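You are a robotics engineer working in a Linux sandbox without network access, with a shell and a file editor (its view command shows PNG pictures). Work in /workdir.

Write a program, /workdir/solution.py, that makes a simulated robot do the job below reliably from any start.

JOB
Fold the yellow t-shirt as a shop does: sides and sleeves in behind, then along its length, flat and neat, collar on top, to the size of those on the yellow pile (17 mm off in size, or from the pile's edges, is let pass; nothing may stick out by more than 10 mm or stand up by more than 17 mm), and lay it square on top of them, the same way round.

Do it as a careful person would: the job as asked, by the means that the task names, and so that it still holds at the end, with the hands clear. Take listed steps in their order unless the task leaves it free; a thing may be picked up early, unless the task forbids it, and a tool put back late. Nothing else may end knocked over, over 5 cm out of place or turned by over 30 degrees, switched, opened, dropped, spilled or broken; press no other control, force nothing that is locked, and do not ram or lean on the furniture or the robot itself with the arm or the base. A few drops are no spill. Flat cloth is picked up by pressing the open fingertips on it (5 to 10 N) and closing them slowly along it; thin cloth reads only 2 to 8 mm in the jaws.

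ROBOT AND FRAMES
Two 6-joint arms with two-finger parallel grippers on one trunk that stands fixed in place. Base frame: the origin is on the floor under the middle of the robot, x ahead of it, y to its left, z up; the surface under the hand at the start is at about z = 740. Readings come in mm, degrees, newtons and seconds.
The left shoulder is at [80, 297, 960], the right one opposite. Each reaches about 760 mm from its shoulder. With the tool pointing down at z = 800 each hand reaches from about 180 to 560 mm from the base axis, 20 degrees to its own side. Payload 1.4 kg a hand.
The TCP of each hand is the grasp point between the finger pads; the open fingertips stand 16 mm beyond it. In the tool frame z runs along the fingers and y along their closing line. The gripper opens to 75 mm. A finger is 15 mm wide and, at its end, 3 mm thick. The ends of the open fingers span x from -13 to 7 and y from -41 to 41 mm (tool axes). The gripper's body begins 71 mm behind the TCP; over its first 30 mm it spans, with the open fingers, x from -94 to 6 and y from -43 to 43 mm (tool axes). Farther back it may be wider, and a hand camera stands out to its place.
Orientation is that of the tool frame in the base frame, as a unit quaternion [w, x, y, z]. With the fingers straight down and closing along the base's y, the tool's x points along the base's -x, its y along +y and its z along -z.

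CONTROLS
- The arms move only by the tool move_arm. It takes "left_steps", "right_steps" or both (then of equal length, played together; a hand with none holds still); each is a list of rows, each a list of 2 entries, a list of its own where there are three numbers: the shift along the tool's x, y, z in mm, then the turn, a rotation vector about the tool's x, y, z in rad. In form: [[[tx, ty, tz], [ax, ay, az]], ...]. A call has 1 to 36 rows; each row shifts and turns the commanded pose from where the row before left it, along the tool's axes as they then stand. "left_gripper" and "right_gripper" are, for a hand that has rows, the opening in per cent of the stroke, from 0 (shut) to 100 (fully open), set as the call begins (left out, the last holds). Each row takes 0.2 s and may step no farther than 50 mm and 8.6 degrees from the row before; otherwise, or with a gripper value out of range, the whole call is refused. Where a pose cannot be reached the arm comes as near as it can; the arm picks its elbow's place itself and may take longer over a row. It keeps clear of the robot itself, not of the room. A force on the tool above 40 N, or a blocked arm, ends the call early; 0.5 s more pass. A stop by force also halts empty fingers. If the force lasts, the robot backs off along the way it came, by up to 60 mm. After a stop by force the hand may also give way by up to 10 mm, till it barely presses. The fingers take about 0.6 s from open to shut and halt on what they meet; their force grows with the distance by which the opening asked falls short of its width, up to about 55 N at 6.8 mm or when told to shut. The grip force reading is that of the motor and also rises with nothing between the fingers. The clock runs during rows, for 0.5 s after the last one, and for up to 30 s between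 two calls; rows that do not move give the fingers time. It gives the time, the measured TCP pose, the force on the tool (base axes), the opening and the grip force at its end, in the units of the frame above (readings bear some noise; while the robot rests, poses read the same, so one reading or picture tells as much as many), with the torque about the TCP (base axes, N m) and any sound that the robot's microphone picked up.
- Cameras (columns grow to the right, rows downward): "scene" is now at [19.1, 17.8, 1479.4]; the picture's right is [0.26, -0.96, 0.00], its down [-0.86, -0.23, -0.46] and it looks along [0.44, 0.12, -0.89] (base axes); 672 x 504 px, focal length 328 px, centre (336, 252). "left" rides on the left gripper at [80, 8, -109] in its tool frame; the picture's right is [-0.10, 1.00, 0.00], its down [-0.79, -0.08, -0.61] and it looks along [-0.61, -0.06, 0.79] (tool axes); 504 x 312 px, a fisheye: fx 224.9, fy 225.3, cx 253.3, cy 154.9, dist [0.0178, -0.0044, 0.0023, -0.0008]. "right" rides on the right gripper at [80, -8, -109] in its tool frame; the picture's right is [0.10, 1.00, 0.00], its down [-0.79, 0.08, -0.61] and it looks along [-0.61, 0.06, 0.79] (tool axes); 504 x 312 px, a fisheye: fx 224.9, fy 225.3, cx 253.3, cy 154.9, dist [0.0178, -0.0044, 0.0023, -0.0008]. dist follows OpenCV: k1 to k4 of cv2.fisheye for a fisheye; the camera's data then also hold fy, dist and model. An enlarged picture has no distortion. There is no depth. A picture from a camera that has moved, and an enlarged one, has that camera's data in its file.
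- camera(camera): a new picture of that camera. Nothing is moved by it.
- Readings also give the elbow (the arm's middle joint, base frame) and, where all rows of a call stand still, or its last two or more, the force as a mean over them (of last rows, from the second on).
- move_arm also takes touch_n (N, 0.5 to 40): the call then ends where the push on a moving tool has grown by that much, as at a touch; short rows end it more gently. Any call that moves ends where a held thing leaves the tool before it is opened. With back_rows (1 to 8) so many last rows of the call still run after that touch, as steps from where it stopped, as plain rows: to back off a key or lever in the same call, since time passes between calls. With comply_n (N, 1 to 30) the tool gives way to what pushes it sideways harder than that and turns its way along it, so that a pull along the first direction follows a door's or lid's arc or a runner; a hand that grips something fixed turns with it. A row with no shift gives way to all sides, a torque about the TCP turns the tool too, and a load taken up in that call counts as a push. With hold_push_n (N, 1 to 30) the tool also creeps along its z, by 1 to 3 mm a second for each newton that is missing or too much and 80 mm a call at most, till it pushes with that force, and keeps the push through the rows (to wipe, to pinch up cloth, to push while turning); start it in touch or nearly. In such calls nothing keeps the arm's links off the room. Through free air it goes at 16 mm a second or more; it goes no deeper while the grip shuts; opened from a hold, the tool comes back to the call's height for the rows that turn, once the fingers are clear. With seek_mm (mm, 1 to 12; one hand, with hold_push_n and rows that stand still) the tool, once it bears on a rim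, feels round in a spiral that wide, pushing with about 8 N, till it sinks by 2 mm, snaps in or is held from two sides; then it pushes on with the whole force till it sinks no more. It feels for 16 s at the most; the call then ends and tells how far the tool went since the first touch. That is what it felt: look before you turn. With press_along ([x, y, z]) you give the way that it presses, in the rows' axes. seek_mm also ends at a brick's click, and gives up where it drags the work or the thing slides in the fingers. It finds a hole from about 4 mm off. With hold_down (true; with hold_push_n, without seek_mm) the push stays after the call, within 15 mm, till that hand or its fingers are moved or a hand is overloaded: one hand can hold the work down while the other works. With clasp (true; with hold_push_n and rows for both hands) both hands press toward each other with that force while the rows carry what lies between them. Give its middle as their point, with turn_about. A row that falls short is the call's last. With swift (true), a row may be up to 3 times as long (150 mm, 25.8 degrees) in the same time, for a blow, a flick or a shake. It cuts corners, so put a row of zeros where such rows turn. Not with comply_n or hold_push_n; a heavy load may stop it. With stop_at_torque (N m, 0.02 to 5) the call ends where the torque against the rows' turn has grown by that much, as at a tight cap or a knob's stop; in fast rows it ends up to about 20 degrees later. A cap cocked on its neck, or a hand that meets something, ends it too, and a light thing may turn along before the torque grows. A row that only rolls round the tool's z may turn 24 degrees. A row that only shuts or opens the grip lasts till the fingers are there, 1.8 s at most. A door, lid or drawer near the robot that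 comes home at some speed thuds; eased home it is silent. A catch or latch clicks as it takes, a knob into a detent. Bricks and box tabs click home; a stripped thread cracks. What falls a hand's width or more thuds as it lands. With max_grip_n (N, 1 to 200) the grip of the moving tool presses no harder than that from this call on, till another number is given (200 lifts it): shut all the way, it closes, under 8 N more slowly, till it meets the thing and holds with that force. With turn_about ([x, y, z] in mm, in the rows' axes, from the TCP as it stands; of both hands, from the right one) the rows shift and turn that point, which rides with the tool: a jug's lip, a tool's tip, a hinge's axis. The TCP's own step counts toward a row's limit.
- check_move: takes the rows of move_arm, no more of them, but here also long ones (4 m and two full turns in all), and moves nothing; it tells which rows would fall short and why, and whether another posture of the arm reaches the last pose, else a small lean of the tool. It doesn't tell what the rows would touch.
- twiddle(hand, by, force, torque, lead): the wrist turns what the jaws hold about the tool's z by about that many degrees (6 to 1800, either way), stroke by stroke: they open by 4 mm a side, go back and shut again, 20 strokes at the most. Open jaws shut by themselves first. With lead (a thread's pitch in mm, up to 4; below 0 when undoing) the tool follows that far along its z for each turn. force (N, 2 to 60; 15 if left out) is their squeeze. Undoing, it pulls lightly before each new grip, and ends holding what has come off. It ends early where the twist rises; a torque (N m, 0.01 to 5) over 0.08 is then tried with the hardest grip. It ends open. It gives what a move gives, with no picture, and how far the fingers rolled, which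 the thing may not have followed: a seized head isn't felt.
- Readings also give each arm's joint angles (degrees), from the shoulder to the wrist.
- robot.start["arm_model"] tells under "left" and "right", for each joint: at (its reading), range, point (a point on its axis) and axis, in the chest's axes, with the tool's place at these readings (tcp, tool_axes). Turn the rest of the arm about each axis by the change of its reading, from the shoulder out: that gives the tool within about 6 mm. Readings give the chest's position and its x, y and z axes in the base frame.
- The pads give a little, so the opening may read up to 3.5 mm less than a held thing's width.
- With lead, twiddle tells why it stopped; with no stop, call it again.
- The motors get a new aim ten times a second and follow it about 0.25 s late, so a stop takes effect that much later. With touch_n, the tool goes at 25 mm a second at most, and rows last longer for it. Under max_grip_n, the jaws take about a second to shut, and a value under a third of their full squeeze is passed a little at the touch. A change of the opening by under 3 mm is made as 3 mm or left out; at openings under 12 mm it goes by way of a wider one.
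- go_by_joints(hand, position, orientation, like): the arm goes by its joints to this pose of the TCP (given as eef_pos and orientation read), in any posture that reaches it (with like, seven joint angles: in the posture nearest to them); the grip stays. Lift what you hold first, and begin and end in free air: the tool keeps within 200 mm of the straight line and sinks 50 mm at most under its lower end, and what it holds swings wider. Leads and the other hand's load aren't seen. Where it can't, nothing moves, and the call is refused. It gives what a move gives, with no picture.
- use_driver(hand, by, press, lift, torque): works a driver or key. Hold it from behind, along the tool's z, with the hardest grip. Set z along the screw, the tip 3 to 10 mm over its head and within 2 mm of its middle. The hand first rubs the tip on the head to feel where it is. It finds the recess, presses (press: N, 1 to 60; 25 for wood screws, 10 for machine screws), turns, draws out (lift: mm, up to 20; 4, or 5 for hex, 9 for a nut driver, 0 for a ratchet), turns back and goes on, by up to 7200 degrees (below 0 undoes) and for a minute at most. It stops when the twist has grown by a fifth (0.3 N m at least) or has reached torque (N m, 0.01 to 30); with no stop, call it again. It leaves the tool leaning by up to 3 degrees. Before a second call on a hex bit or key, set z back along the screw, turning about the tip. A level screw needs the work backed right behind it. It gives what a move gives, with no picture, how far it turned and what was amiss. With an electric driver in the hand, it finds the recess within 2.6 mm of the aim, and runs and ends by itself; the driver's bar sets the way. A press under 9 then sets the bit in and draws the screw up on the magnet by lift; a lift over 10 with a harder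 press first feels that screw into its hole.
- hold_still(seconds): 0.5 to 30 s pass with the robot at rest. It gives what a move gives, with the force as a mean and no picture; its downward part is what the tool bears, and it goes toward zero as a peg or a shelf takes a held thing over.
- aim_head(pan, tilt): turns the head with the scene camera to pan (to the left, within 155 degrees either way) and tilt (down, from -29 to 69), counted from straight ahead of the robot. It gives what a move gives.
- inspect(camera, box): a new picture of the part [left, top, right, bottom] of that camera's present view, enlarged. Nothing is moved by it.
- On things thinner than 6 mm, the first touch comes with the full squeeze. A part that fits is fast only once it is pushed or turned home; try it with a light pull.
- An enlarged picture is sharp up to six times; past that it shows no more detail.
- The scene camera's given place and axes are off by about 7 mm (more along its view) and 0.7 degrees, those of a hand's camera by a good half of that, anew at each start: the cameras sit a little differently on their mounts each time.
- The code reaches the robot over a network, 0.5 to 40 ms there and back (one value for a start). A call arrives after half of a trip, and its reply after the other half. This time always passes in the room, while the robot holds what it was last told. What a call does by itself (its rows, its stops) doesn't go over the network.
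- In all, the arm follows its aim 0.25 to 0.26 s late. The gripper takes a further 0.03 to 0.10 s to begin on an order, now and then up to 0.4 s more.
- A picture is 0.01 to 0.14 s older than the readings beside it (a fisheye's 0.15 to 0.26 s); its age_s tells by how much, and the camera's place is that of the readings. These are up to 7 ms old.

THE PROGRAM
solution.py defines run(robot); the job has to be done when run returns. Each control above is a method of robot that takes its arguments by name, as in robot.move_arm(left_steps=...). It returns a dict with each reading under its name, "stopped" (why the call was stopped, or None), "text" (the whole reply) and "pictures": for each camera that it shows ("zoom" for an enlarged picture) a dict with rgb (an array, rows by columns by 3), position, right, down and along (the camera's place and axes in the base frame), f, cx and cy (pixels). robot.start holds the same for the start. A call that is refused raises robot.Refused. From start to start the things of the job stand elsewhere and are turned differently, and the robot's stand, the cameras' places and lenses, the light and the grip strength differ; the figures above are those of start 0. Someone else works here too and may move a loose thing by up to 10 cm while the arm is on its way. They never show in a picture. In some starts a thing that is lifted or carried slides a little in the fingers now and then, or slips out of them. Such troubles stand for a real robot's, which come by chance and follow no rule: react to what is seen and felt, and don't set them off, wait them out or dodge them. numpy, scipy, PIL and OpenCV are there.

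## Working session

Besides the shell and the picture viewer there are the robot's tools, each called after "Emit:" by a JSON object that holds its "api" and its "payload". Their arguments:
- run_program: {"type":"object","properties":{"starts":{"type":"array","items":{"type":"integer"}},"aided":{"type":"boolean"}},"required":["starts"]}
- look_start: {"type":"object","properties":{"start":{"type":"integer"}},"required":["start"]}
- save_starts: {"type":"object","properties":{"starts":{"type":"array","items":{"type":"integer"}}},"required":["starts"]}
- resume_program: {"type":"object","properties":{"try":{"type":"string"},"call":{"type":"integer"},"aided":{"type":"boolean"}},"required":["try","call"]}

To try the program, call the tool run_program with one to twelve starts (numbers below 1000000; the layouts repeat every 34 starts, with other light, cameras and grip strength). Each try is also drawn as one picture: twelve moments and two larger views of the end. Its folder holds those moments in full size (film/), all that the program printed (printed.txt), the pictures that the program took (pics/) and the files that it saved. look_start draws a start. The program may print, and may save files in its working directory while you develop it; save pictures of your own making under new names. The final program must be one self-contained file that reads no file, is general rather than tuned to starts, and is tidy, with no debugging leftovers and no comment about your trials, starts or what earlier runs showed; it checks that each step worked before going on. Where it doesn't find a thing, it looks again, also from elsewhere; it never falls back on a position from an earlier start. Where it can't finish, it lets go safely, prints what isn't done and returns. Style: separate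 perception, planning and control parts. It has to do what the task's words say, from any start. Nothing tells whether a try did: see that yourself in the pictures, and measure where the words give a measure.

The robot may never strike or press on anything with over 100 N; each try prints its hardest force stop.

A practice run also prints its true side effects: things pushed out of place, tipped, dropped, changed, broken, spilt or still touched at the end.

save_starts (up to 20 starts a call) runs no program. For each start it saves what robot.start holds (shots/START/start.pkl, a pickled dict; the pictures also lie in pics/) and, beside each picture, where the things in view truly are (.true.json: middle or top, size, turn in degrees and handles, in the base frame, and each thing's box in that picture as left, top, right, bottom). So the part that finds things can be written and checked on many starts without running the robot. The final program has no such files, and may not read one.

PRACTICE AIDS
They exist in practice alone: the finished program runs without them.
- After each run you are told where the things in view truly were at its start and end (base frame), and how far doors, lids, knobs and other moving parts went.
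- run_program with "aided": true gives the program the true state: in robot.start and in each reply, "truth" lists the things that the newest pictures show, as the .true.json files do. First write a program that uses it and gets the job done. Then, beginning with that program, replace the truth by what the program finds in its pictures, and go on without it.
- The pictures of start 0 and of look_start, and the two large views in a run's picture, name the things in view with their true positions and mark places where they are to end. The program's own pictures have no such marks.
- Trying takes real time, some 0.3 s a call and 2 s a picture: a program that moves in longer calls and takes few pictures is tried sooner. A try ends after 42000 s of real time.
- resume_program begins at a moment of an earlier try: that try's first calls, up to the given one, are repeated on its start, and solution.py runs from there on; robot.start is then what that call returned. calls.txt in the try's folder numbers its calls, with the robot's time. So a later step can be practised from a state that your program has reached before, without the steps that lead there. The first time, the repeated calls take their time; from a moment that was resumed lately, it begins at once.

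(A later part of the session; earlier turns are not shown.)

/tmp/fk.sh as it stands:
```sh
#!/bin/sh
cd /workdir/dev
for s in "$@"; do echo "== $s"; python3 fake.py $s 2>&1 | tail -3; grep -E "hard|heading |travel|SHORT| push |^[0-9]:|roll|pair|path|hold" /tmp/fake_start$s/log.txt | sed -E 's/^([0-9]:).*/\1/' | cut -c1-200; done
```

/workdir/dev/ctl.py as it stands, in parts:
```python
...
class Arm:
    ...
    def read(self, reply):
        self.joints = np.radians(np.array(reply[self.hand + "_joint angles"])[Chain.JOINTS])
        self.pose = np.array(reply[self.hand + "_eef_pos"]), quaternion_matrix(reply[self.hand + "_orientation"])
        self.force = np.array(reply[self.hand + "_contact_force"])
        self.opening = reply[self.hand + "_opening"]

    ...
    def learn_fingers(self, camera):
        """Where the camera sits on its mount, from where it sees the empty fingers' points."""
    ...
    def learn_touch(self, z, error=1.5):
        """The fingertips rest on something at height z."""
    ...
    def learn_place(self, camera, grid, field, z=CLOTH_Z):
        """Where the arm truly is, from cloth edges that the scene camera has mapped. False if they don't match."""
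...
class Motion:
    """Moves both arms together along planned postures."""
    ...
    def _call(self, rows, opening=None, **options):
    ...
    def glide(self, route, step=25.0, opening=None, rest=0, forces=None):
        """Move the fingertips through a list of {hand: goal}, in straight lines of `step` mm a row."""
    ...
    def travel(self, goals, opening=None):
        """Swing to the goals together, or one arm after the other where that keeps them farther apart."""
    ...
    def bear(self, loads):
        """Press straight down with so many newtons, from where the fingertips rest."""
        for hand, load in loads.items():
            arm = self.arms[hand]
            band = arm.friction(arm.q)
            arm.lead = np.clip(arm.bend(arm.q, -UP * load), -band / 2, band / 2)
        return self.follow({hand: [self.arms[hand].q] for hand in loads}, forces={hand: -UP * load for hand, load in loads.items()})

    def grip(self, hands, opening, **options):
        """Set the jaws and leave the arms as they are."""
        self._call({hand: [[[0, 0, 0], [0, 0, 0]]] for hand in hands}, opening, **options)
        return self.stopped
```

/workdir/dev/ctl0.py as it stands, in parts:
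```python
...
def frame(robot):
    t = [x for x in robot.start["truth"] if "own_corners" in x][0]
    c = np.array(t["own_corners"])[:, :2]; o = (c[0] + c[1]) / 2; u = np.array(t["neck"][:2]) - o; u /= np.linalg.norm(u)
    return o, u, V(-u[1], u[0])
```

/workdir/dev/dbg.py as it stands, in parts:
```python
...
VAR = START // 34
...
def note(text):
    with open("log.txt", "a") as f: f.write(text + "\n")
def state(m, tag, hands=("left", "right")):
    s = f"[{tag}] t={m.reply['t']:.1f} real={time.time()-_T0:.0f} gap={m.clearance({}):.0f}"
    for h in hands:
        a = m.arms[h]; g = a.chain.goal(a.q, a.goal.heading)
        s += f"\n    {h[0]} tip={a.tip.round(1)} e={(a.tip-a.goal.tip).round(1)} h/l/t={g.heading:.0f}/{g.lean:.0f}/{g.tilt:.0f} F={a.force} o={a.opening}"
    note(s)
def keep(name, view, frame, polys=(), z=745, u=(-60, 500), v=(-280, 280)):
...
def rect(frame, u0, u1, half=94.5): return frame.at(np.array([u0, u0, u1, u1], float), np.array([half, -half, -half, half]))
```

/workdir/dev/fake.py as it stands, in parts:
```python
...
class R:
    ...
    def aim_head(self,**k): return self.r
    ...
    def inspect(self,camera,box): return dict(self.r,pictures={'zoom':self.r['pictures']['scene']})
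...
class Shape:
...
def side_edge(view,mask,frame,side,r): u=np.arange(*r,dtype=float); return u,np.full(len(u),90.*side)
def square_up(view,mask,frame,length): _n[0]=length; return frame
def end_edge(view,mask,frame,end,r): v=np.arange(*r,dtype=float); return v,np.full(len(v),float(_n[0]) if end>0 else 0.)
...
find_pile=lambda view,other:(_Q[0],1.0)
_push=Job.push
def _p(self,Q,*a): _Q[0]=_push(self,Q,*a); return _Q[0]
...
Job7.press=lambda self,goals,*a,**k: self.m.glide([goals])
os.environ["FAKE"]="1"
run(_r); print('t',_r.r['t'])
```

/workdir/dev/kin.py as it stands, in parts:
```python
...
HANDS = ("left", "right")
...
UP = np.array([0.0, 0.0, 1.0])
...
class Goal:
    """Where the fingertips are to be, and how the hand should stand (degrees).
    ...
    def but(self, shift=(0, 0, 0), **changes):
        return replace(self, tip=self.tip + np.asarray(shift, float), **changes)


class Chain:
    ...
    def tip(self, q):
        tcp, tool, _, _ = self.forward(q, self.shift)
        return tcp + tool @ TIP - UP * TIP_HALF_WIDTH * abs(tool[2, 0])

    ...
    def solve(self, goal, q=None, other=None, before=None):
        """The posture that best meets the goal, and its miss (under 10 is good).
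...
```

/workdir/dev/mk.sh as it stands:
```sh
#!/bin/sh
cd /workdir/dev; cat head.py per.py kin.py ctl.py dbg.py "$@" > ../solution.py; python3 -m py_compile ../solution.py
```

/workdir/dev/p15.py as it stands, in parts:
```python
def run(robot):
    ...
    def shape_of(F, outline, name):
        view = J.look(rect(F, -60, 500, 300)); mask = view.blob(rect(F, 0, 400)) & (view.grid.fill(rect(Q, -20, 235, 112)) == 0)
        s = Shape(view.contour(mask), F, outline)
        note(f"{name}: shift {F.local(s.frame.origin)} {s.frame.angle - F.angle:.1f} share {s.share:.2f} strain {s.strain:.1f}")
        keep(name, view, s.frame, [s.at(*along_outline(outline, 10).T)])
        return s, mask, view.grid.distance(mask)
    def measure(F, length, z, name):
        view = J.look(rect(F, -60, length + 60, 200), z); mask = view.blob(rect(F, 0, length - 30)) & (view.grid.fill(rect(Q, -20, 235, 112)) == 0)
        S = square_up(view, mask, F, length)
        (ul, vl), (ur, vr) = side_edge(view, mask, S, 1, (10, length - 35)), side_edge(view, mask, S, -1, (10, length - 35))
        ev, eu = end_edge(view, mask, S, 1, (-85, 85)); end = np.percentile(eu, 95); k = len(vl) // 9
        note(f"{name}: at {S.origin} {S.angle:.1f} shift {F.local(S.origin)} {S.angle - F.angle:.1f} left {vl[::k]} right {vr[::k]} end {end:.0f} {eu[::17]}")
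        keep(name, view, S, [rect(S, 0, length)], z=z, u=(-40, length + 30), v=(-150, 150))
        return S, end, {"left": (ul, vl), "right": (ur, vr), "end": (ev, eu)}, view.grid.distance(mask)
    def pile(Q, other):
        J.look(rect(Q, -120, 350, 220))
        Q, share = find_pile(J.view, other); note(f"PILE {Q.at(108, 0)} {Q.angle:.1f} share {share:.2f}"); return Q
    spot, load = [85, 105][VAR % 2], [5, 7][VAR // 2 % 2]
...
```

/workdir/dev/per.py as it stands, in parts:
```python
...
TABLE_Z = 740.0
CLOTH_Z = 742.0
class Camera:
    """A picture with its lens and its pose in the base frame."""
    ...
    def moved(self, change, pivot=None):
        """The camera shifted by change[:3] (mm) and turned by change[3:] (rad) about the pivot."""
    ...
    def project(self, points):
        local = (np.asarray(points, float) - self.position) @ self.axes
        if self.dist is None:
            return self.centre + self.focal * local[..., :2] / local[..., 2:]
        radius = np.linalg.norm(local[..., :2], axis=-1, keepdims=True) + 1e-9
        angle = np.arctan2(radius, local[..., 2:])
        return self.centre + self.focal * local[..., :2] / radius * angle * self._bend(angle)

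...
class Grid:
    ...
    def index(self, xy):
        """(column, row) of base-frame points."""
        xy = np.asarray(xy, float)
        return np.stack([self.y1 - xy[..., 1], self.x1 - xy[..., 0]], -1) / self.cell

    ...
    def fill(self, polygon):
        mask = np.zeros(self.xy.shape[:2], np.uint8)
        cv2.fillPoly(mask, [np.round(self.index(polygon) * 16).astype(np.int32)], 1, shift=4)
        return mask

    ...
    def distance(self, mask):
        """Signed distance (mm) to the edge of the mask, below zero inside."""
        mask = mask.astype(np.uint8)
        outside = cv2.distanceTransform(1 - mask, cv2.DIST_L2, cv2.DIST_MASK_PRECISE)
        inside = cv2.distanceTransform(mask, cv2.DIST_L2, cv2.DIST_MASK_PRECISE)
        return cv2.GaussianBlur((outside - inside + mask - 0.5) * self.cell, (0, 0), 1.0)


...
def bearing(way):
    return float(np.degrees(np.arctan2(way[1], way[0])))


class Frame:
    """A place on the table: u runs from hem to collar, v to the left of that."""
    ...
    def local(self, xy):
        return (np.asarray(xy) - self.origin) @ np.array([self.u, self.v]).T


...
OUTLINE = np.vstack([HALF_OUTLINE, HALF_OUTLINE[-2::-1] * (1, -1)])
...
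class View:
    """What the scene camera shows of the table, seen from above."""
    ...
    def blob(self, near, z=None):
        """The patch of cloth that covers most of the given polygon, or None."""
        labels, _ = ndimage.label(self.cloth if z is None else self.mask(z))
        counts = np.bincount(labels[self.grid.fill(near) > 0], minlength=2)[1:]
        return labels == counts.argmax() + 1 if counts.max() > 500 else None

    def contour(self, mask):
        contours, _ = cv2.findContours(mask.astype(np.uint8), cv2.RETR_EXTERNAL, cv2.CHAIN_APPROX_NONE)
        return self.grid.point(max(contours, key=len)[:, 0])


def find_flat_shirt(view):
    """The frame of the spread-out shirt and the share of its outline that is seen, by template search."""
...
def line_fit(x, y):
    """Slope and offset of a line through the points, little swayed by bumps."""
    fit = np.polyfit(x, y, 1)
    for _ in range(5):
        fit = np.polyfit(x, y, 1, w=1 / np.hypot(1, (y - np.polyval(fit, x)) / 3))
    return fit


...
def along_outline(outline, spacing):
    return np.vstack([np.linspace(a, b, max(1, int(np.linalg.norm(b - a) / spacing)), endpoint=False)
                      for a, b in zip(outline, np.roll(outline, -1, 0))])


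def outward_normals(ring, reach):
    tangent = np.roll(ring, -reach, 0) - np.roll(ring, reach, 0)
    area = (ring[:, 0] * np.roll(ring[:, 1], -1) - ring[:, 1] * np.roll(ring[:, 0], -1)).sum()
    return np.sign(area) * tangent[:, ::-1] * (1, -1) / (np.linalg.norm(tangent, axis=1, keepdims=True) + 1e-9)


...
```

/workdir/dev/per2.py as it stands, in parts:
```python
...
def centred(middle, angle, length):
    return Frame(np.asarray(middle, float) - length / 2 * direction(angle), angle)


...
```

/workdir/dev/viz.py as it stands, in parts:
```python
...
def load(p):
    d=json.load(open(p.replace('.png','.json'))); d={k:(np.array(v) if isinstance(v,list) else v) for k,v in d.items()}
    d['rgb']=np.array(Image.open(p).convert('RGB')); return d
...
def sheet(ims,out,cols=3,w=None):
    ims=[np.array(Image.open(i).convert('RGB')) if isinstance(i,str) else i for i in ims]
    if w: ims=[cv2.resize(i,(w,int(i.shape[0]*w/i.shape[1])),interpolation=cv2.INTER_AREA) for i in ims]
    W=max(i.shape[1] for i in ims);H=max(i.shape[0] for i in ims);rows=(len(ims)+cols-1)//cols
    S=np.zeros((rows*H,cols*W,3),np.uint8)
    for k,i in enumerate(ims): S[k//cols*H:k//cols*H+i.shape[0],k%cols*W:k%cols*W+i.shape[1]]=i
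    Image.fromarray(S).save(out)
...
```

```bash
cd /workdir/dev
cat > job8.py <<'EOF'

PARK = {"left": Goal(np.array([150.0, 540, 1000]), 70, 10, slack=1), "right": Goal(np.array([90.0, -540, 1000]), -82, 10, slack=1)}
SIDE = {"left": 1, "right": -1}
def above(xy, z=0.0): return np.r_[xy, TABLE_Z + z]
def wrap(degrees): return (degrees + 180) % 360 - 180
def between(a, b, shift, turn, length=432):
    mid = a.at(length / 2, 0) + shift * (b.at(length / 2, 0) - a.at(length / 2, 0))
    return centred(mid, a.angle + turn * (b.angle - a.angle), length)
def half_outline(hem, shoulder):
    """face down, with the flap on the +v side folded in"""
    return np.vstack([[(0, hem), (418, shoulder)], OUTLINE[OUTLINE[:, 1] < 80][:-1], [(0, -164.5)]])
def trailing_angle(start, end, angle, length=240.0):
    """The way that a thing lies after its front was towed in a straight line."""
    way = bearing(end - start); off = np.radians(wrap(angle - way))
    return angle + np.degrees(2 * np.arctan(np.tan(off / 2) * np.exp(-np.linalg.norm(end - start) / length)) - off)

class Job:
    def __init__(self, robot):
        self.robot, self.m = robot, Motion(robot)
        robot.aim_head(pan=-10, tilt=60)
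        self.scene = None
    def zoom(self, poly, z=750):
        px = self.scene.project(np.c_[poly, np.full(len(poly), z)])
        mid, half = (px.max(0) + px.min(0)) / 2, ((px.max(0) - px.min(0)) / 2 / (4, 3)).max() * np.array([4, 3])
        half = np.minimum(half, (336, 252)); mid = np.clip(mid, half, (672, 504) - half)
        r = self.robot.inspect(camera="scene", box=[int(x) for x in np.r_[mid - half, mid + half]])
        for t in r.get("truth", []):
            if "own_corners" in t: note(f"  TRUTH top {t['top_z']} own {t['own_corners']} neck {t.get('neck')} corners {t['corners']}".replace(".0", ""))
            elif "folded" in t["name"]: note(f"  SLAB {t['centre']} {t['yaw'] + 90} tilt {t['tilt']}".replace(".0", ""))
        return Camera(r["pictures"]["zoom"])
    def look(self, poly=None, z=CLOTH_Z):
        self.m.travel(PARK)
        if poly is None:
            self.scene = Camera(self.robot.camera(camera="scene")["pictures"]["scene"])
        self.view = View([self.scene] if poly is None else [self.zoom(poly)], z)
        return self.view
    def calibrate(self, hands, field, z=CLOTH_Z):
        for h in hands:
            cam = Camera(self.robot.camera(camera=h)["pictures"][h]); a = self.m.arms[h]
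            a.learn_fingers(cam); a.learn_place(cam, self.view.grid, field, z)
    def cost(self, hand, goals):
        q, total = None, 0.0
        for goal in goals:
            q, miss = self.m.chains[hand].solve(goal, q); total += miss
        return total
    def best(self, hand, ways):
        costs = [self.cost(hand, way) for way in ways]; note(f"  costs {hand} {np.round(costs).astype(int)}")
        return ways[int(np.argmin(costs))]
    def press(self, goals, harder=0, load=7.0, learn=True):
        m = self.m; todo = goals
        for depth in (2, 7, 12, 17):
            m.glide([{h: g.but(-UP * depth) for h, g in todo.items()}], step=9.5)
            todo = {h: g for h, g in todo.items() if m.arms[h].force[2] < 5 and m.arms[h].tip[2] - g.tip[2] + depth < 5}
            if not todo: break
        m.bear({h: load + harder for h in goals})
        weak = {h: load + harder for h in goals if m.arms[h].force[2] < 0.8 * load}
        if weak: note(f"  weak {list(weak)}"); m.bear(weak)
        state(m, f"press {depth}", goals)
        for h, g in goals.items():
            arm = m.arms[h]
            if learn and abs(arm.tip[2] - g.tip[2]) < 14:
                arm.learn_touch(max(g.tip[2] + 1, TABLE_Z + (arm.opening / 2 + 3) * abs(np.sin(np.radians(g.tilt)))), 2.5)
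    def peek(self, h): self.robot.inspect(camera=h, box=[172, 110, 332, 230])
    def pinch(self, goals, field, opening=40, z=CLOTH_Z, deeper=None, show=()):
        m = self.m
        if field is not None:
            m.travel({h: g.but(UP * 70) for h, g in goals.items()}, opening)
            self.calibrate(goals, field, z)
        todo = dict(goals)
        for attempt in range(3):
            m.glide([{h: g.but(UP * 26) for h, g in todo.items()}], step=15, opening=opening + 8 * attempt)
            self.press(todo, 2 * attempt)
            for h in show:
                if h in todo: self.peek(h)
            m.grip(todo, 0, max_grip_n=40)
            for h in show:
                if h in todo: self.peek(h)
            note("  landed " + str({h: ((m.arms[h].tip - goals[h].tip).round(1), m.arms[h].opening, m.arms[h].force[2]) for h in todo}))
            todo = {h: g.but(deeper[h] if deeper else 0) for h, g in todo.items() if not 0.8 < m.arms[h].opening < 12}
            if not todo: return True
            note("  MISSED " + str(list(todo)))
            if attempt == 2: return False
            m.grip(todo, 26)
            m.glide([{h: g.but(UP * 48) for h, g in todo.items()}], step=20)
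    def release(self, ways, opening=40):
        m = self.m
        state(m, "laid", ways)
        m.grip(ways, opening)
        m.glide([{h: m.arms[h].goal.but(w, slack=0.5) for h, w in ways.items()}], step=20)
    def turn(self, shape, F1, field):
        m = self.m; F0 = shape.frame
        frames = [between(F0, F1, min(1, 1.8 * s), s) for s in np.linspace(0, 1, 7)]
        def way(heading, uv, lean):
            return [Goal(above(F.at(*uv), 10 if i else 2), heading + F.angle - F0.angle, lean, slack=0.6 if i else 0) for i, F in enumerate(frames)]
        chosen = {}
        for h, holds, lean in (("left", [(30, 135)], 5), ("right", [(362, -165), (325, -205), (280, -185), (230, -135)], 20)):
            for hold in holds:
                uv = F0.local(shape.at(*hold))
                chosen[h] = self.best(h, [way(x, uv, lean)[::3] for x in range(-60, 141, 20)])
                if self.cost(h, chosen[h]) < 25: break
            note(f"  hold {h} {hold} heading {chosen[h][0].heading}")
        self.pinch({h: w[0] for h, w in chosen.items()}, field)
        ways = {h: way(w[0].heading, F0.local(m.arms[h].tip[:2]), w[0].lean) for h, w in chosen.items()}
        m.glide([{h: w[0].but(UP * 10) for h, w in ways.items()}] + [{h: w[i] for h, w in ways.items()} for i in range(1, len(frames))], step=25)
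        self.release({h: UP * 55 for h in ways})
    def flip(self, shape, G, hem, shoulder, field, path, taut=16):
        m = self.m; F = shape.frame
        spots = {"left": (26, -hem), "right": (394, -shoulder)}
        g = {h: Goal(above(shape.at(*spots[h]), 2), F.angle + 180, 12) for h in HANDS}
        self.pinch(g, field)
        span = np.linalg.norm((m.arms["left"].tip - m.arms["right"].tip)[:2]) + taut
        end = {"left": np.array([26, hem * 0.96]), "right": np.array([26 + span, shoulder * 0.97])}
        def line(back, z, slack=1.0, G=G):
            return {h: Goal(above(G.at(end[h][0], end[h][1] - back), z), G.angle + 180, 12, slack=slack) for h in HANDS}
        first = {h: g[h].but(np.r_[F.v * 20, 60], slack=.5) for h in HANDS}
        start, top = Frame(F.at(0, -2 * hem + 40), F.angle), Frame(G.at(0, -path[0][0]), G.angle)
        rise = [line(0, z, G=between(start, top, shift, turn)) for shift, turn, z in ((0.15, 0.1, 190), (0.5, 0.5, 310))]
        m.glide([first] + rise + [line(*path[0])], step=35)
        state(m, "top"); self.zoom(rect(G, -60, 500, 330), 900)
        m.glide([line(*p) for p in path[1:]] + [line(0, 14, .5)], step=25)
        self.release({h: np.r_[G.v * 12, 55] for h in g})
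    def fold_over(self, shape, mask, widths, field, high, opening=42, inside=28):
        m = self.m; F = shape.frame
        u, v = side_edge(self.view, mask, F, 1, (10, 400)); far = line_fit(u, v); note(f"  far edge {v[::43]}")
        line = [F.at(u, np.polyval(far, u) - w) for u, w in zip((0, 400), widths)]
        L = Frame(line[0], bearing(line[1] - line[0]))
        rim = {"left": (16, -164.5), "right": (322, -251)}
        held = {h: L.local(shape.at(*rim[h]) + F.v * inside) for h in HANDS}
        g = {h: Goal(above(L.at(held[h][0], held[h][1] - opening / 2), 2), F.angle + 180, 8) for h in HANDS}
        self.pinch(g, field, opening)
        note(f"  held {held} got { {h: L.local(m.arms[h].tip[:2]) for h in g} }")
        view = View([self.zoom(rect(F, -60, 500, 300))]); keep("p", view, F)
        mask = view.blob(rect(F, 0, 400, 70)); moved = {h: 0.0 for h in HANDS}
        if mask is not None:
            u2, v2 = side_edge(view, mask & self.free, F, 1, (10, 400)); change = v2 - np.interp(u2, u, v); fine = np.abs(change) < 40
            note(f"  far edge moved {change[::43]}")
            if fine.sum() > 200: moved = {h: np.clip(np.polyval(line_fit(u2[fine], change[fine]), held[h][0]), -28, 5) for h in HANDS}
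        ends = {"left": 24, "right": high}
        def arc(share):
            goals = {}
            for h in HANDS:
                r = -held[h][1]; a = share * (np.pi - np.arcsin((ends[h] - 18) / r))
                z = ends[h] if share == 1 else max(8 + 10 * share + (0.8 + 0.2 * share ** 3) * r * np.sin(a), ends[h] + 5 if share > 0.5 else 0)
                v = -r * np.cos(a) - 3 * share + moved[h] - (opening / 2 + moved[h]) * (1 - share) ** 3
                goals[h] = replace(g[h], tip=above(L.at(held[h][0], v), z), slack=.4)
            return goals
        m.glide([arc(s) for s in (0.14, 0.32, 0.52, 0.72, 0.88, 1)], step=22)
        state(m, "laid")
        m._call({h: [[[0, 0, 0], [0, 0, 0]]] for h in HANDS}, None, left_gripper=66, right_gripper=90)
        m.glide([{h: m.arms[h].goal.but(np.r_[F.v * 12, 50], slack=0.5) for h in HANDS}], step=20)
    def fold_length(self, S, end, corners, mask, field, high, length, inside=40, tilt=3, target=(220, -50)):
        m = self.m; opening = inside + 12
        ring = S.local(self.view.contour(mask)); model = np.c_[ring, outward_normals(ring, 5)][ring[:, 0] < 105][::2]
        lean = {"left": 35, "right": 23}
        g = {h: Goal(above(S.at(corners[h][0] - inside + opening / 2, corners[h][1]), 3), wrap(S.angle + 90 * SIDE[h]), lean[h], tilt * SIDE[h], slack=0.02, floor=TABLE_Z + 36 * (h == "right")) for h in HANDS}
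        deeper = {h: np.r_[-S.u * 5 + S.v * SIDE[h] * 4, 0] for h in HANDS}
        self.pinch(g, field, opening, 746, deeper=deeper, show=HANDS)
        note(f"  corners {corners} got { {h: S.local(m.arms[h].tip[:2]) for h in g} }")
        spot = {h: corners[h][0] - inside for h in g}; held = np.mean(list(spot.values()))
        def pair(F, u, z, spread=4, slack=0.3, lean=0):
            return {h: replace(g[h], tip=above(F.at(u + spot[h] - held, corners[h][1] - SIDE[h] * spread), z), slack=slack, tilt=lean * SIDE[h], heading=g[h].heading + F.angle - S.angle) for h in HANDS}
        lifted = S.at(held + 34, 0); route = [pair(S, held + 24, 30, 1, lean=tilt), pair(S, held + 34, 150, lean=tilt)]
        for share in (0.33, 0.67, 1):
            at = lifted + share * (np.array(target) - lifted); F = Frame(at, trailing_angle(lifted, at, S.angle))
            route.append(pair(F, 0, 150 + 35 * share, lean=tilt))
        m.glide(route, step=22)
        state(m, "towed")
        guess = Frame(F.at(95 - held, 0), F.angle)
        view = View([self.zoom(rect(guess, -90, 260, 190))], 746)
        mask = view.blob(rect(guess, 0, 90, 70)); H = guess
        if mask is not None:
            H, share = follow_edges(view, mask & self.free, model, guess)
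            note(f"  hem guess {guess.origin} {guess.angle:.1f} found {guess.local(H.origin)} {H.angle - guess.angle:.1f} share {share:.2f} hands {H.local(at)}")
            keep("t", view, guess, [H.at(*model[:, :2].T)[i:i + 1] for i in range(0, len(model), 2)], u=(-90, 300), v=(-160, 160))
            if share < 0.45: H = guess
        fold = end - length; r = held - fold
        last = np.sqrt(r ** 2 - (high - 25) ** 2)
        m.glide([pair(H, H.local(at)[0] - 12, 184), pair(H, fold + 40, 178), pair(H, fold - 40, 165), pair(H, fold - 0.62 * r, max(125, high + 30)), pair(H, fold - 0.9 * last, max(80, high + 12)), pair(H, fold - last, high)], step=22)
        self.release({h: np.r_[-H.u * 10 - H.v * SIDE[h] * 12, 45] for h in g}, 68)
        return Frame(H.at(fold, 0), wrap(H.angle + 180))
    def side_pinch(self, K, at, edge, field, tilt=14, scoop=14, opening=54, outside=11, lean=8):
        m = self.m; h = "right"; half = opening / 2 * np.cos(np.radians(tilt)); arm = m.arms[h]
        g = Goal(above(K.at(at, edge - outside + half), (opening / 2 + 3) * np.sin(np.radians(tilt))), K.angle, lean, tilt, floor=TABLE_Z + 36)
        m.travel({h: g.but(UP * 80)}, opening)
        self.calibrate([h], field, 754)
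        m.glide([{h: g.but(UP * 36)}], step=15)
        self.press({h: g}, learn=False)
        arm.goal = replace(g, tip=arm.tip); self.peek(h)
        m.glide([{h: arm.goal.but(np.r_[K.v * scoop, 0.7 * (TABLE_Z + 2 - g.tip[2])])}], step=scoop / 4, opening=0, rest=3, forces={h: -UP * 7})
        state(m, "shut", [h]); self.peek(h)
        got = K.local(arm.tip[:2]); note(f"  got {got} edge {edge} at {at}")
        return got
    def drag(self, K, length, at, edge, Q, field, top, tilt, mark):
        m = self.m; h = "right"; arm = m.arms[h]
        got = self.side_pinch(K, at, edge, field)
        T = centred(Q.at(108, 0), Q.angle, length); u, v = got[0], edge + 21
        def goal(xy, angle, z, tilt): return {h: Goal(above(xy, z), angle, 14, tilt, slack=0.25, floor=TABLE_Z + 36)}
        def check(tag, guess, z=810):
            camera = self.zoom(rect(T, -50, 280, 190), 800); P, score = mark.find(camera, guess, z)
            note(f"  PRINT {tag} {T.local(P.at(length / 2, 0)) - (length / 2, 0)} {P.angle - T.angle:.1f} score {score:.2f} grip in it {P.local(arm.tip[:2])}")
            keep(tag, View([camera]), Q, [rect(Q, -6, 223)], z=800, u=(-60, 280), v=(-150, 220))
            return P, score
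        a, d = K.at(u, v + 6), T.at(u, 15); span = np.linalg.norm(d - a)
        b, c = a - K.v * 0.15 * span, d + T.v * min(0.5 * span, 150)
        route = [goal(K.at(u, v + 6), K.angle, 45, 20)]
        for s in np.linspace(0, 1, 11)[1:]:
            xy = (1 - s) ** 3 * a + 3 * s * (1 - s) ** 2 * b + 3 * s * s * (1 - s) * c + s ** 3 * d
            ahead = T.local(xy)[1]
            z = min(np.interp(ahead, (150, 250), (top, 60)), 45 + 1.2 * np.linalg.norm(xy - a))
            route.append(goal(xy, np.interp(s, (0.05, 0.75), (K.angle, T.angle)), z, 25))
        m.glide(route, step=22); state(m, "over", [h])
        check("a", Frame(T.at(0, 15 - v - 12), T.angle))
        m.glide([goal(T.at(u, v + 42), T.angle, top - 4, 30), goal(T.at(u, v + 20), T.angle, 68, tilt)], step=18); state(m, "near", [h])
        guess = Frame(T.at(0, 18), T.angle)
        for tag in "bc":
            P, score = check(tag, guess)
            if score < 0.55: P = guess
            if tag == "c" and np.abs(T.local(P.at(length / 2, 0)) - (length / 2, 0)).max() < 4 and abs(P.angle - T.angle) < 2: break
            m.glide([goal(T.at(*P.local(arm.tip[:2])), arm.goal.heading + np.clip(T.angle - P.angle, -12, 12), 60, tilt)], step=10); state(m, "laid", [h])
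            guess = T
        if tag == "c": check("d", T)
        m.grip([h], 30)
        m.glide([{h: arm.goal.but(np.r_[-T.v * out, up])} for out, up in ((10, 25), (48, 80))], step=18)
        return T
EOF
cat > p16.py <<'EOF'

def run(robot):
    J = Job(robot); m = J.m
    view = J.look(); F, share = find_flat_shirt(view)
    Q, share = find_pile(view, F.at(*OUTLINE.T)); note(f"START {F.origin} {F.angle:.1f} pile {Q.at(108, 0)} {Q.angle:.1f}")
    J.free = view.grid.fill(rect(Q, -20, 235, 112)) == 0
    def shape_of(F, outline, name):
        view = J.look(rect(F, -60, 500, 300)); mask = view.blob(rect(F, 0, 400)) & J.free
        s = Shape(view.contour(mask), F, outline)
        note(f"{name}: shift {F.local(s.frame.origin)} {s.frame.angle - F.angle:.1f} share {s.share:.2f} strain {s.strain:.1f}")
        keep(name, view, s.frame, [s.at(*along_outline(outline, 10).T)])
        return s, mask, view.grid.distance(mask)
    def measure(F, length, z, name):
        view = J.look(rect(F, -60, length + 60, 200), z); mask = view.blob(rect(F, 0, length - 30)) & J.free
        S = square_up(view, mask, F, length)
        (ul, vl), (ur, vr) = side_edge(view, mask, S, 1, (10, length - 35)), side_edge(view, mask, S, -1, (10, length - 35))
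        ev, eu = end_edge(view, mask, S, 1, (-85, 85)); end = np.percentile(eu, 95); k = len(vl) // 9
        note(f"{name}: at {S.origin} {S.angle:.1f} shift {F.local(S.origin)} {S.angle - F.angle:.1f} left {vl[::k]} right {vr[::k]} end {end:.0f} {eu[::17]}")
        keep(name, view, S, [rect(S, 0, length)], z=z, u=(-40, length + 30), v=(-150, 150))
        return S, end, {"left": (ul, vl), "right": (ur, vr), "end": (ev, eu)}, mask, view.grid.distance(mask)
    path = [[(360, 380), (300, 335), (215, 215), (45, 38)], [(365, 380), (280, 345), (170, 200), (45, 44)]][VAR % 2]
    high3 = [48, 62][VAR // 2 % 2]
    top, tilt = [85, 100, 112][VAR % 3], [40, 28][VAR // 6 % 2]
    note(f"VARIANT path {VAR % 2} high3 {high3} top {top} tilt {tilt}")
    s, mask, field = shape_of(F, OUTLINE, "0")
    T = centred((490, 165), -88, 432)
    J.turn(s, T, field)
    s, mask, field = shape_of(T, OUTLINE, "1")
    hem, shoulder = 96, 99
    F = centred((530, 70), -135, 432)
    J.flip(s, Frame(F.at(0, -27), F.angle), hem, shoulder, field, path)
    s, mask, field = shape_of(F, half_outline(hem, shoulder), "2")
    J.fold_over(s, mask, (185, 196), field, 50)
    S, end, edges, mask, field = measure(s.frame, 430, 746, "3")
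    S = Frame(S.origin, wrap(S.angle))
    corners = {}
    for h, name in (("left", "right"), ("right", "left")):
        v = np.median(edges[name][1][-35:-5]) + 17 * SIDE[h]; corners[h] = (float(np.interp(v, *edges["end"])), float(v))
    K = J.fold_length(S, end, corners, mask, field, high3, 231)
    K, end, edges, mask, field = measure(K, 225, 754, "5")
    mark = Print(J.view.cameras[-1], K, 768)
    Q, share = find_pile(View([J.zoom(rect(Q, -120, 350, 220))]), rect(K, 0, 225, 100)); note(f"PILE {Q.at(108, 0)} {Q.angle:.1f} share {share:.2f}")
    length = end - 6
    T = J.drag(K, length, 112, float(np.interp(112, *edges["right"])), Q, field, top, tilt, mark)
    view = J.look(rect(Q, -100, 330, 200), 790)
    P, score = mark.find(view.cameras[-1], T, 810)
    note(f"  PRINT end {T.local(P.at(length / 2, 0)) - (length / 2, 0)} {P.angle - T.angle:.1f} score {score:.2f}")
    keep("6", view, Q, [rect(Q, -6, 223)], z=795, u=(-60, 280), v=(-150, 150))
    state(m, "end")
EOF
./mk.sh per2.py per3.py job8.py p16.py
python - <<'EOF'
s=open('/workdir/dev/fake.py').read()
i=s.index('_push=Job.push'); j=s.index('os.environ')
s=s[:i]+'''Job.press=lambda self,goals,*a,**k: self.m.glide([goals])
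follow_edges=lambda view,mask,model,guess:(guess,1.0)
class Print:
    def __init__(self,*a): pass
    def find(self,camera,guess,z): return guess,1.0
'''+s[j:]
open('/workdir/dev/fake.py','w').write(s)
EOF
time /tmp/fk.sh 0 6 20 28; cat /tmp/fake_start0/log.txt | grep -v TRUTH | grep -v SLAB | cut -c1-170
```

```text
== 0
t 119.00000000000003
VARIANT path 0 high3 48 top 85 tilt 40
0:
  hold left (30, 135) heading -20.0
  hold right (362, -165) heading 40.0
1:
2:
3:
5:
== 6
t 120.80000000000003
VARIANT path 0 high3 48 top 85 tilt 40
0:
  hold left (30, 135) heading 80.0
  hold right (362, -165) heading 40.0
1:
2:
3:
5:
== 20
t 118.60000000000004
VARIANT path 0 high3 48 top 85 tilt 40
0:
  hold left (30, 135) heading 0.0
  hold right (362, -165) heading 40.0
1:
2:
3:
5:
== 28
t 121.20000000000003
VARIANT path 0 high3 48 top 85 tilt 40
0:
  hold left (30, 135) heading 60.00000000000001
  hold right (362, -165) heading 40.0
1:
2:
3:
5:
START [251.6 169. ] -4.2 pile [ 360.9 -372.2] 20.0
VARIANT path 0 high3 48 top 85 tilt 40
0: shift [0. 0.] 0.0 share 1.00 strain 0.0
  costs left [ 9  2  0  1  1  1  1  1  1  1 22]
  hold left (30, 135) heading -20.0
  costs right [124  35  12   4   0   0   1   2  30  87  18]
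  hold right (362, -165) heading 40.0
  landed {'left': (array([-0.,  0.,  0.]), 2.5, np.float64(-1.3)), 'right': (array([-0.1,  0.1, -0. ]), 2.5, np.float64(0.4))}
[laid] t=18.5 real=1 gap=154
    l tip=[618.4 355.6 750. ] e=[-0. -0. -0.] h/l/t=-105/1/5 F=[-0.3  0.2 -1.3] o=2.5
    r tip=[330.6  13.1 750. ] e=[ 0.3 -0.2  0. ] h/l/t=-44/20/0 F=[ 0.5 -1.   0.4] o=2.5
1: shift [0. 0.] 0.0 share 1.00 strain 0.0
  landed {'left': (array([-0., -0.,  0.]), 2.5, np.float64(-1.3)), 'right': (array([ 0.,  0., -0.]), 2.5, np.float64(0.4))}
[top] t=37.7 real=2 gap=54
    l tip=[ 456.   412.9 1120.1] e=[0.1 0.  0.1] h/l/t=40/32/-9 F=[-0.3  0.2 -1.3] o=2.5
    r tip=[ 187.1  138.6 1120. ] e=[0. 0. 0.] h/l/t=50/35/9 F=[ 0.5 -1.   0.4] o=2.5
[laid] t=42.6 real=2 gap=145
    l tip=[710.4 158.3 754. ] e=[-0.  0. -0.] h/l/t=34/48/-10 F=[-0.3  0.2 -1.3] o=2.5
    r tip=[ 441.6 -116.   754. ] e=[-0. -0.  0.] h/l/t=45/12/-0 F=[ 0.5 -1.   0.4] o=2.5
2: shift [0. 0.] 0.0 share 1.00 strain 0.0
  far edge [90. 90. 90. 90. 90. 90. 90. 90. 90. 90.]
  landed {'left': (array([ 0.,  0., -0.]), 2.5, np.float64(-1.3)), 'right': (array([-0.7,  0.4,  0. ]), 2.5, np.float64(0.4))}
  held {'left': array([ 17.1, -41. ]), 'right': array([ 325.4, -119.1])} got {'left': array([ 17.1, -62. ]), 'right': array([ 325.7, -140.9])}
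  far edge moved [0. 0. 0. 0. 0. 0. 0. 0. 0. 0.]
[laid] t=64.2 real=3 gap=80
    l tip=[629.  250.8 764. ] e=[-0.  0. -0.] h/l/t=44/22/-3 F=[-0.3  0.2 -1.3] o=2.5
    r tip=[456.  -14.9 790. ] e=[ 0.  0. -0.] h/l/t=45/8/0 F=[ 0.5 -1.   0.4] o=2.5
3: at [682.7 222.7] -135.0 shift [0. 0.] 0.0 left [90. 90. 90. 90. 90. 90. 90. 90. 90. 90.] right [-90. -90. -90. -90. -90. -90. -90. -90. -90. -90.] end 430 [430. 430. 4
  landed {'left': (array([0.1, 0. , 0. ]), 2.5, np.float64(-1.3)), 'right': (array([-0.,  0., -0.]), 2.5, np.float64(0.4))}
  corners {'left': (430.0, -73.0), 'right': (430.0, 73.0)} got {'left': array([415.9, -73. ]), 'right': array([416.,  73.])}
[towed] t=84.8 real=4 gap=57
    l tip=[194.2  22.6 925. ] e=[-0.  0. -0.] h/l/t=-70/35/3 F=[-0.3  0.2 -1.3] o=2.5
    r tip=[ 245.8 -122.6  925. ] e=[0. 0. 0.] h/l/t=110/23/-3 F=[ 0.5 -1.   0.4] o=2.5
  hem guess [498.   48.7] -160.5 found [0. 0.] 0.0 share 1.00 hands [295.  -0.]
[laid] t=88.7 real=4 gap=57
    l tip=[463.4 118.1 788. ] e=[-0.  0.  0.] h/l/t=-70/35/0 F=[-0.3  0.2 -1.3] o=2.5
    r tip=[515.1 -27.3 788. ] e=[ 0.1 -0.3 -0. ] h/l/t=110/23/-0 F=[ 0.5 -1.   0.4] o=2.5
5: at [310.5 -17.9] 19.5 shift [0. 0.] 0.0 left [90. 90. 90. 90. 90. 90. 90. 90. 90.] right [-90. -90. -90. -90. -90. -90. -90. -90. -90.] end 225 [225. 225. 225. 225. 22
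PILE [ 360.9 -372.2] 20.0 share 1.00
[shut] t=106.0 real=4 gap=389
    r tip=[423.4 -51.4 721.7] e=[-13.  -13.7 -21.9] h/l/t=19/5/12 F=[ 0.5 -1.   0.4] o=2.5
  got [ 95.2 -69.4] edge -90.0 at 112
[over] t=110.5 real=5 gap=527
    r tip=[ 342.3 -363.   825. ] e=[-0.  0.  0.] h/l/t=20/14/25 F=[ 0.5 -1.   0.4] o=2.5
  PRINT a [ 0. 72.] 0.0 score 1.00 grip in it [ 95.2 -57. ]
[near] t=112.0 real=5 gap=530
    r tip=[ 364.2 -423.2  808. ] e=[-0.  0.  0.] h/l/t=20/14/40 F=[ 0.5 -1.   0.4] o=2.5
  PRINT b [ 0. 18.] 0.0 score 1.00 grip in it [ 95.2 -67. ]
[laid] t=112.9 real=5 gap=531
    r tip=[ 370.4 -440.1  800. ] e=[-0.  0.  0.] h/l/t=20/14/40 F=[ 0.5 -1.   0.4] o=2.5
  PRINT c [ 0. -0.] 0.0 score 1.00 grip in it [ 95.2 -67. ]
  PRINT d [ 0. -0.] 0.0 score 1.00 grip in it [ 95.2 -67. ]
  PRINT end [ 0. -0.] 0.0 score 1.00
[end] t=119.0 real=6 gap=465
    l tip=[149.8 539.6 999.5] e=[-0.2 -0.4 -0.5] h/l/t=70/10/0 F=[-0.3  0.2 -1.3] o=68.0
    r tip=[  90. -540. 1000.] e=[-0.  0.  0.] h/l/t=-82/10/-0 F=[ 0.5 -1.   0.4] o=30.0
real	0m24.921s
user	0m24.812s
sys	0m1.354s
```

```bash
cd /workdir/dev; cat > t34.py <<'EOF'
exec(open('/workdir/solution.py').read())
import glob,re
from viz import load,sheet
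os.chdir('/tmp'); ims=[]
for s in (0,39,76,113,150,187,225,299,336,372,376):
    d=f'/workdir/runs/022_start{s}'; L=open(d+'/log.txt').read()
    m=re.search(r'^4: at \[\s*(\S+)\s+(\S+?)\s*\] (\S+)',L,re.M); S=Frame((float(m[1]),float(m[2])),float(m[3]))
    cams=[Camera(load(f)) for f in sorted(glob.glob(d+'/pics/*zoom.png'))]; cams=[c for c in cams if c.position[2]>1400]
    v=View([cams[5]],746); mask=v.blob(rect(S,0,400)); ring=S.local(v.contour(mask)); model=np.c_[ring,outward_normals(ring,5)][ring[:,0]<105][::2]
    v=View([cams[6]],746); res=[]
    for dv,da in ((0,0),(35,-9),(-35,9)):
        guess=Frame(np.array([515,0])+S.v*dv+(0,S.at((S.origin[0]-515)/-S.u[0],0)[1]),S.angle+da); t=time.time()
        mask=v.blob(rect(guess,0,90,70)); H,share=follow_edges(v,mask,model,guess); res.append((H.origin.round(),round(H.angle-S.angle,1),round(share,2),round(time.time()-t,2)))
    print(s,res)
    keep('x',v,H,[H.at(*model[:,:2].T)[i:i+1] for i in range(0,len(model),2)],u=(-60,240),v=(-150,150)); ims.append(cv2.imread('top_x.png')[...,::-1])
sheet(ims,'/tmp/a.png',4)
EOF
python t34.py
```

```text
0 [(array([506.,  32.]), -10.0, 0.49, 0.11), (array([506.,  32.]), -10.0, 0.49, 0.11), (array([506.,  32.]), -10.0, 0.49, 0.11)]
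39 [(array([469.,  33.]), -7.4, 0.18, 0.1), (array([470.,  33.]), -7.6, 0.18, 0.11), (array([469.,  33.]), -7.6, 0.18, 0.1)]
76 [(array([498.,  23.]), -0.3, 0.77, 0.1), (array([498.,  23.]), -0.3, 0.77, 0.09), (array([498.,  23.]), -0.3, 0.77, 0.1)]
113 [(array([504.,  31.]), -1.5, 0.68, 0.1), (array([504.,  31.]), -1.5, 0.68, 0.1), (array([503.,  30.]), -2.2, 0.65, 0.1)]
150 [(array([514.,  38.]), -1.9, 0.71, 0.1), (array([514.,  38.]), -2.0, 0.71, 0.1), (array([514.,  38.]), -2.3, 0.7, 0.1)]
187 [(array([532.,  29.]), -7.9, 0.9, 0.11), (array([532.,  29.]), -7.9, 0.9, 0.1), (array([532.,  29.]), -7.9, 0.9, 0.11)]
225 [(array([511.,  31.]), 5.0, 0.98, 0.1), (array([511.,  31.]), 5.0, 0.98, 0.1), (array([511.,  30.]), 4.9, 0.98, 0.1)]
299 [(array([500.,  46.]), 1.2, 0.77, 0.1), (array([500.,  46.]), 1.4, 0.78, 0.1), (array([500.,  46.]), 1.2, 0.77, 0.11)]
336 [(array([520.,  31.]), -7.3, 0.66, 0.11), (array([520.,  31.]), -7.3, 0.66, 0.11), (array([520.,  31.]), -7.3, 0.66, 0.11)]
372 [(array([493.,   5.]), -11.6, 0.46, 0.11), (array([493.,   4.]), -11.5, 0.48, 0.11), (array([494.,   5.]), -11.6, 0.48, 0.11)]
376 [(array([524.,  28.]), -3.0, 0.6, 0.11), (array([524.,  28.]), -3.0, 0.6, 0.11), (array([524.,  28.]), -3.0, 0.6, 0.12)]
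```

View /tmp/a.png

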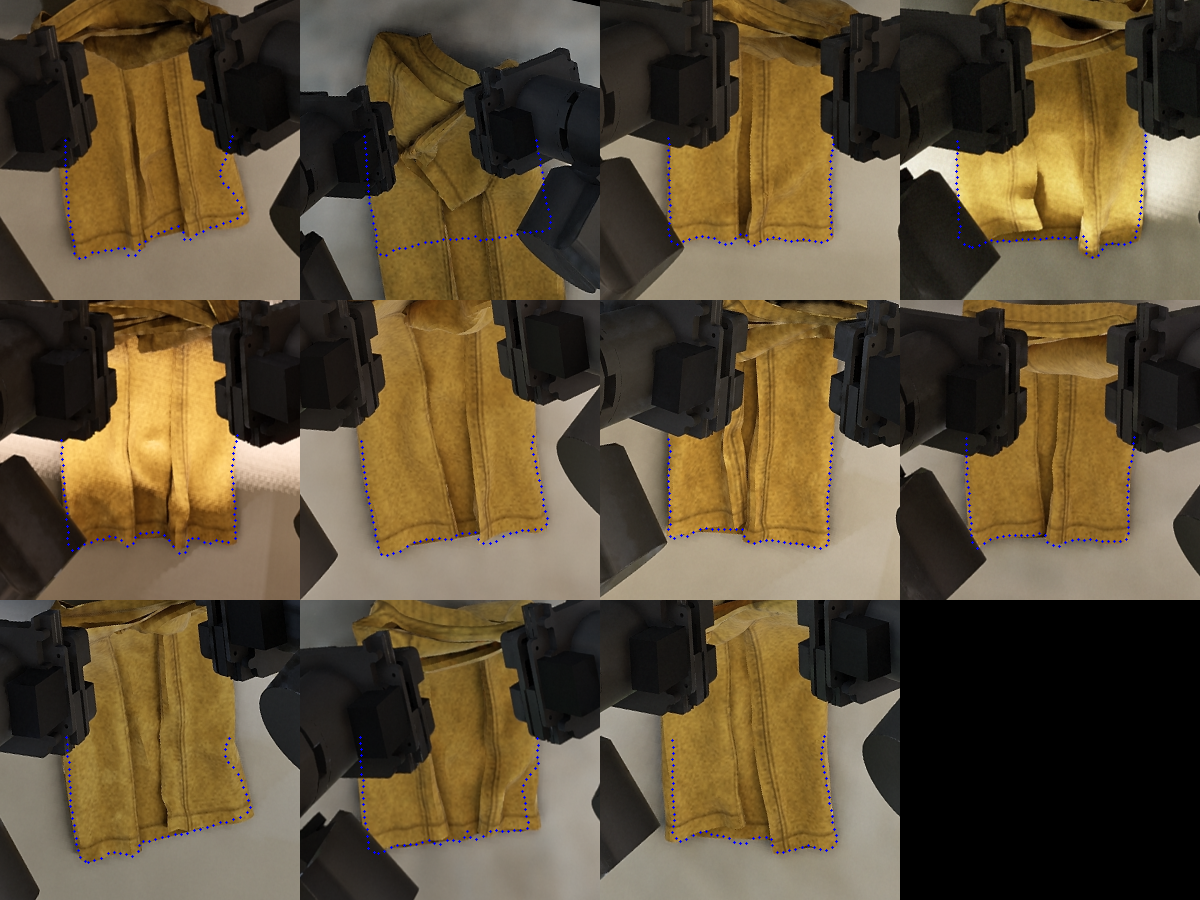

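```bash
cd /workdir/dev; sed -i 's/if share < 0.45: H = guess/if share < 0.35: H = guess/' job8.py; ./mk.sh per2.py per3.py job8.py p16.py; /tmp/fk.sh 14 40 73 122 146 189 227 256 288 313 357 374 | grep -vE "^[0-9]:|hold|VARIANT"
```

```text
== 14
t 117.00000000000003
== 40
t 121.40000000000003
== 73
t 121.20000000000003
== 122
t 119.00000000000004
== 146
t 118.80000000000003
== 189
t 119.00000000000004
== 227
t 117.60000000000002
== 256
t 116.80000000000003
== 288
t 120.80000000000003
== 313
t 118.40000000000003
== 357
t 119.00000000000003
== 374
t 119.60000000000004
```

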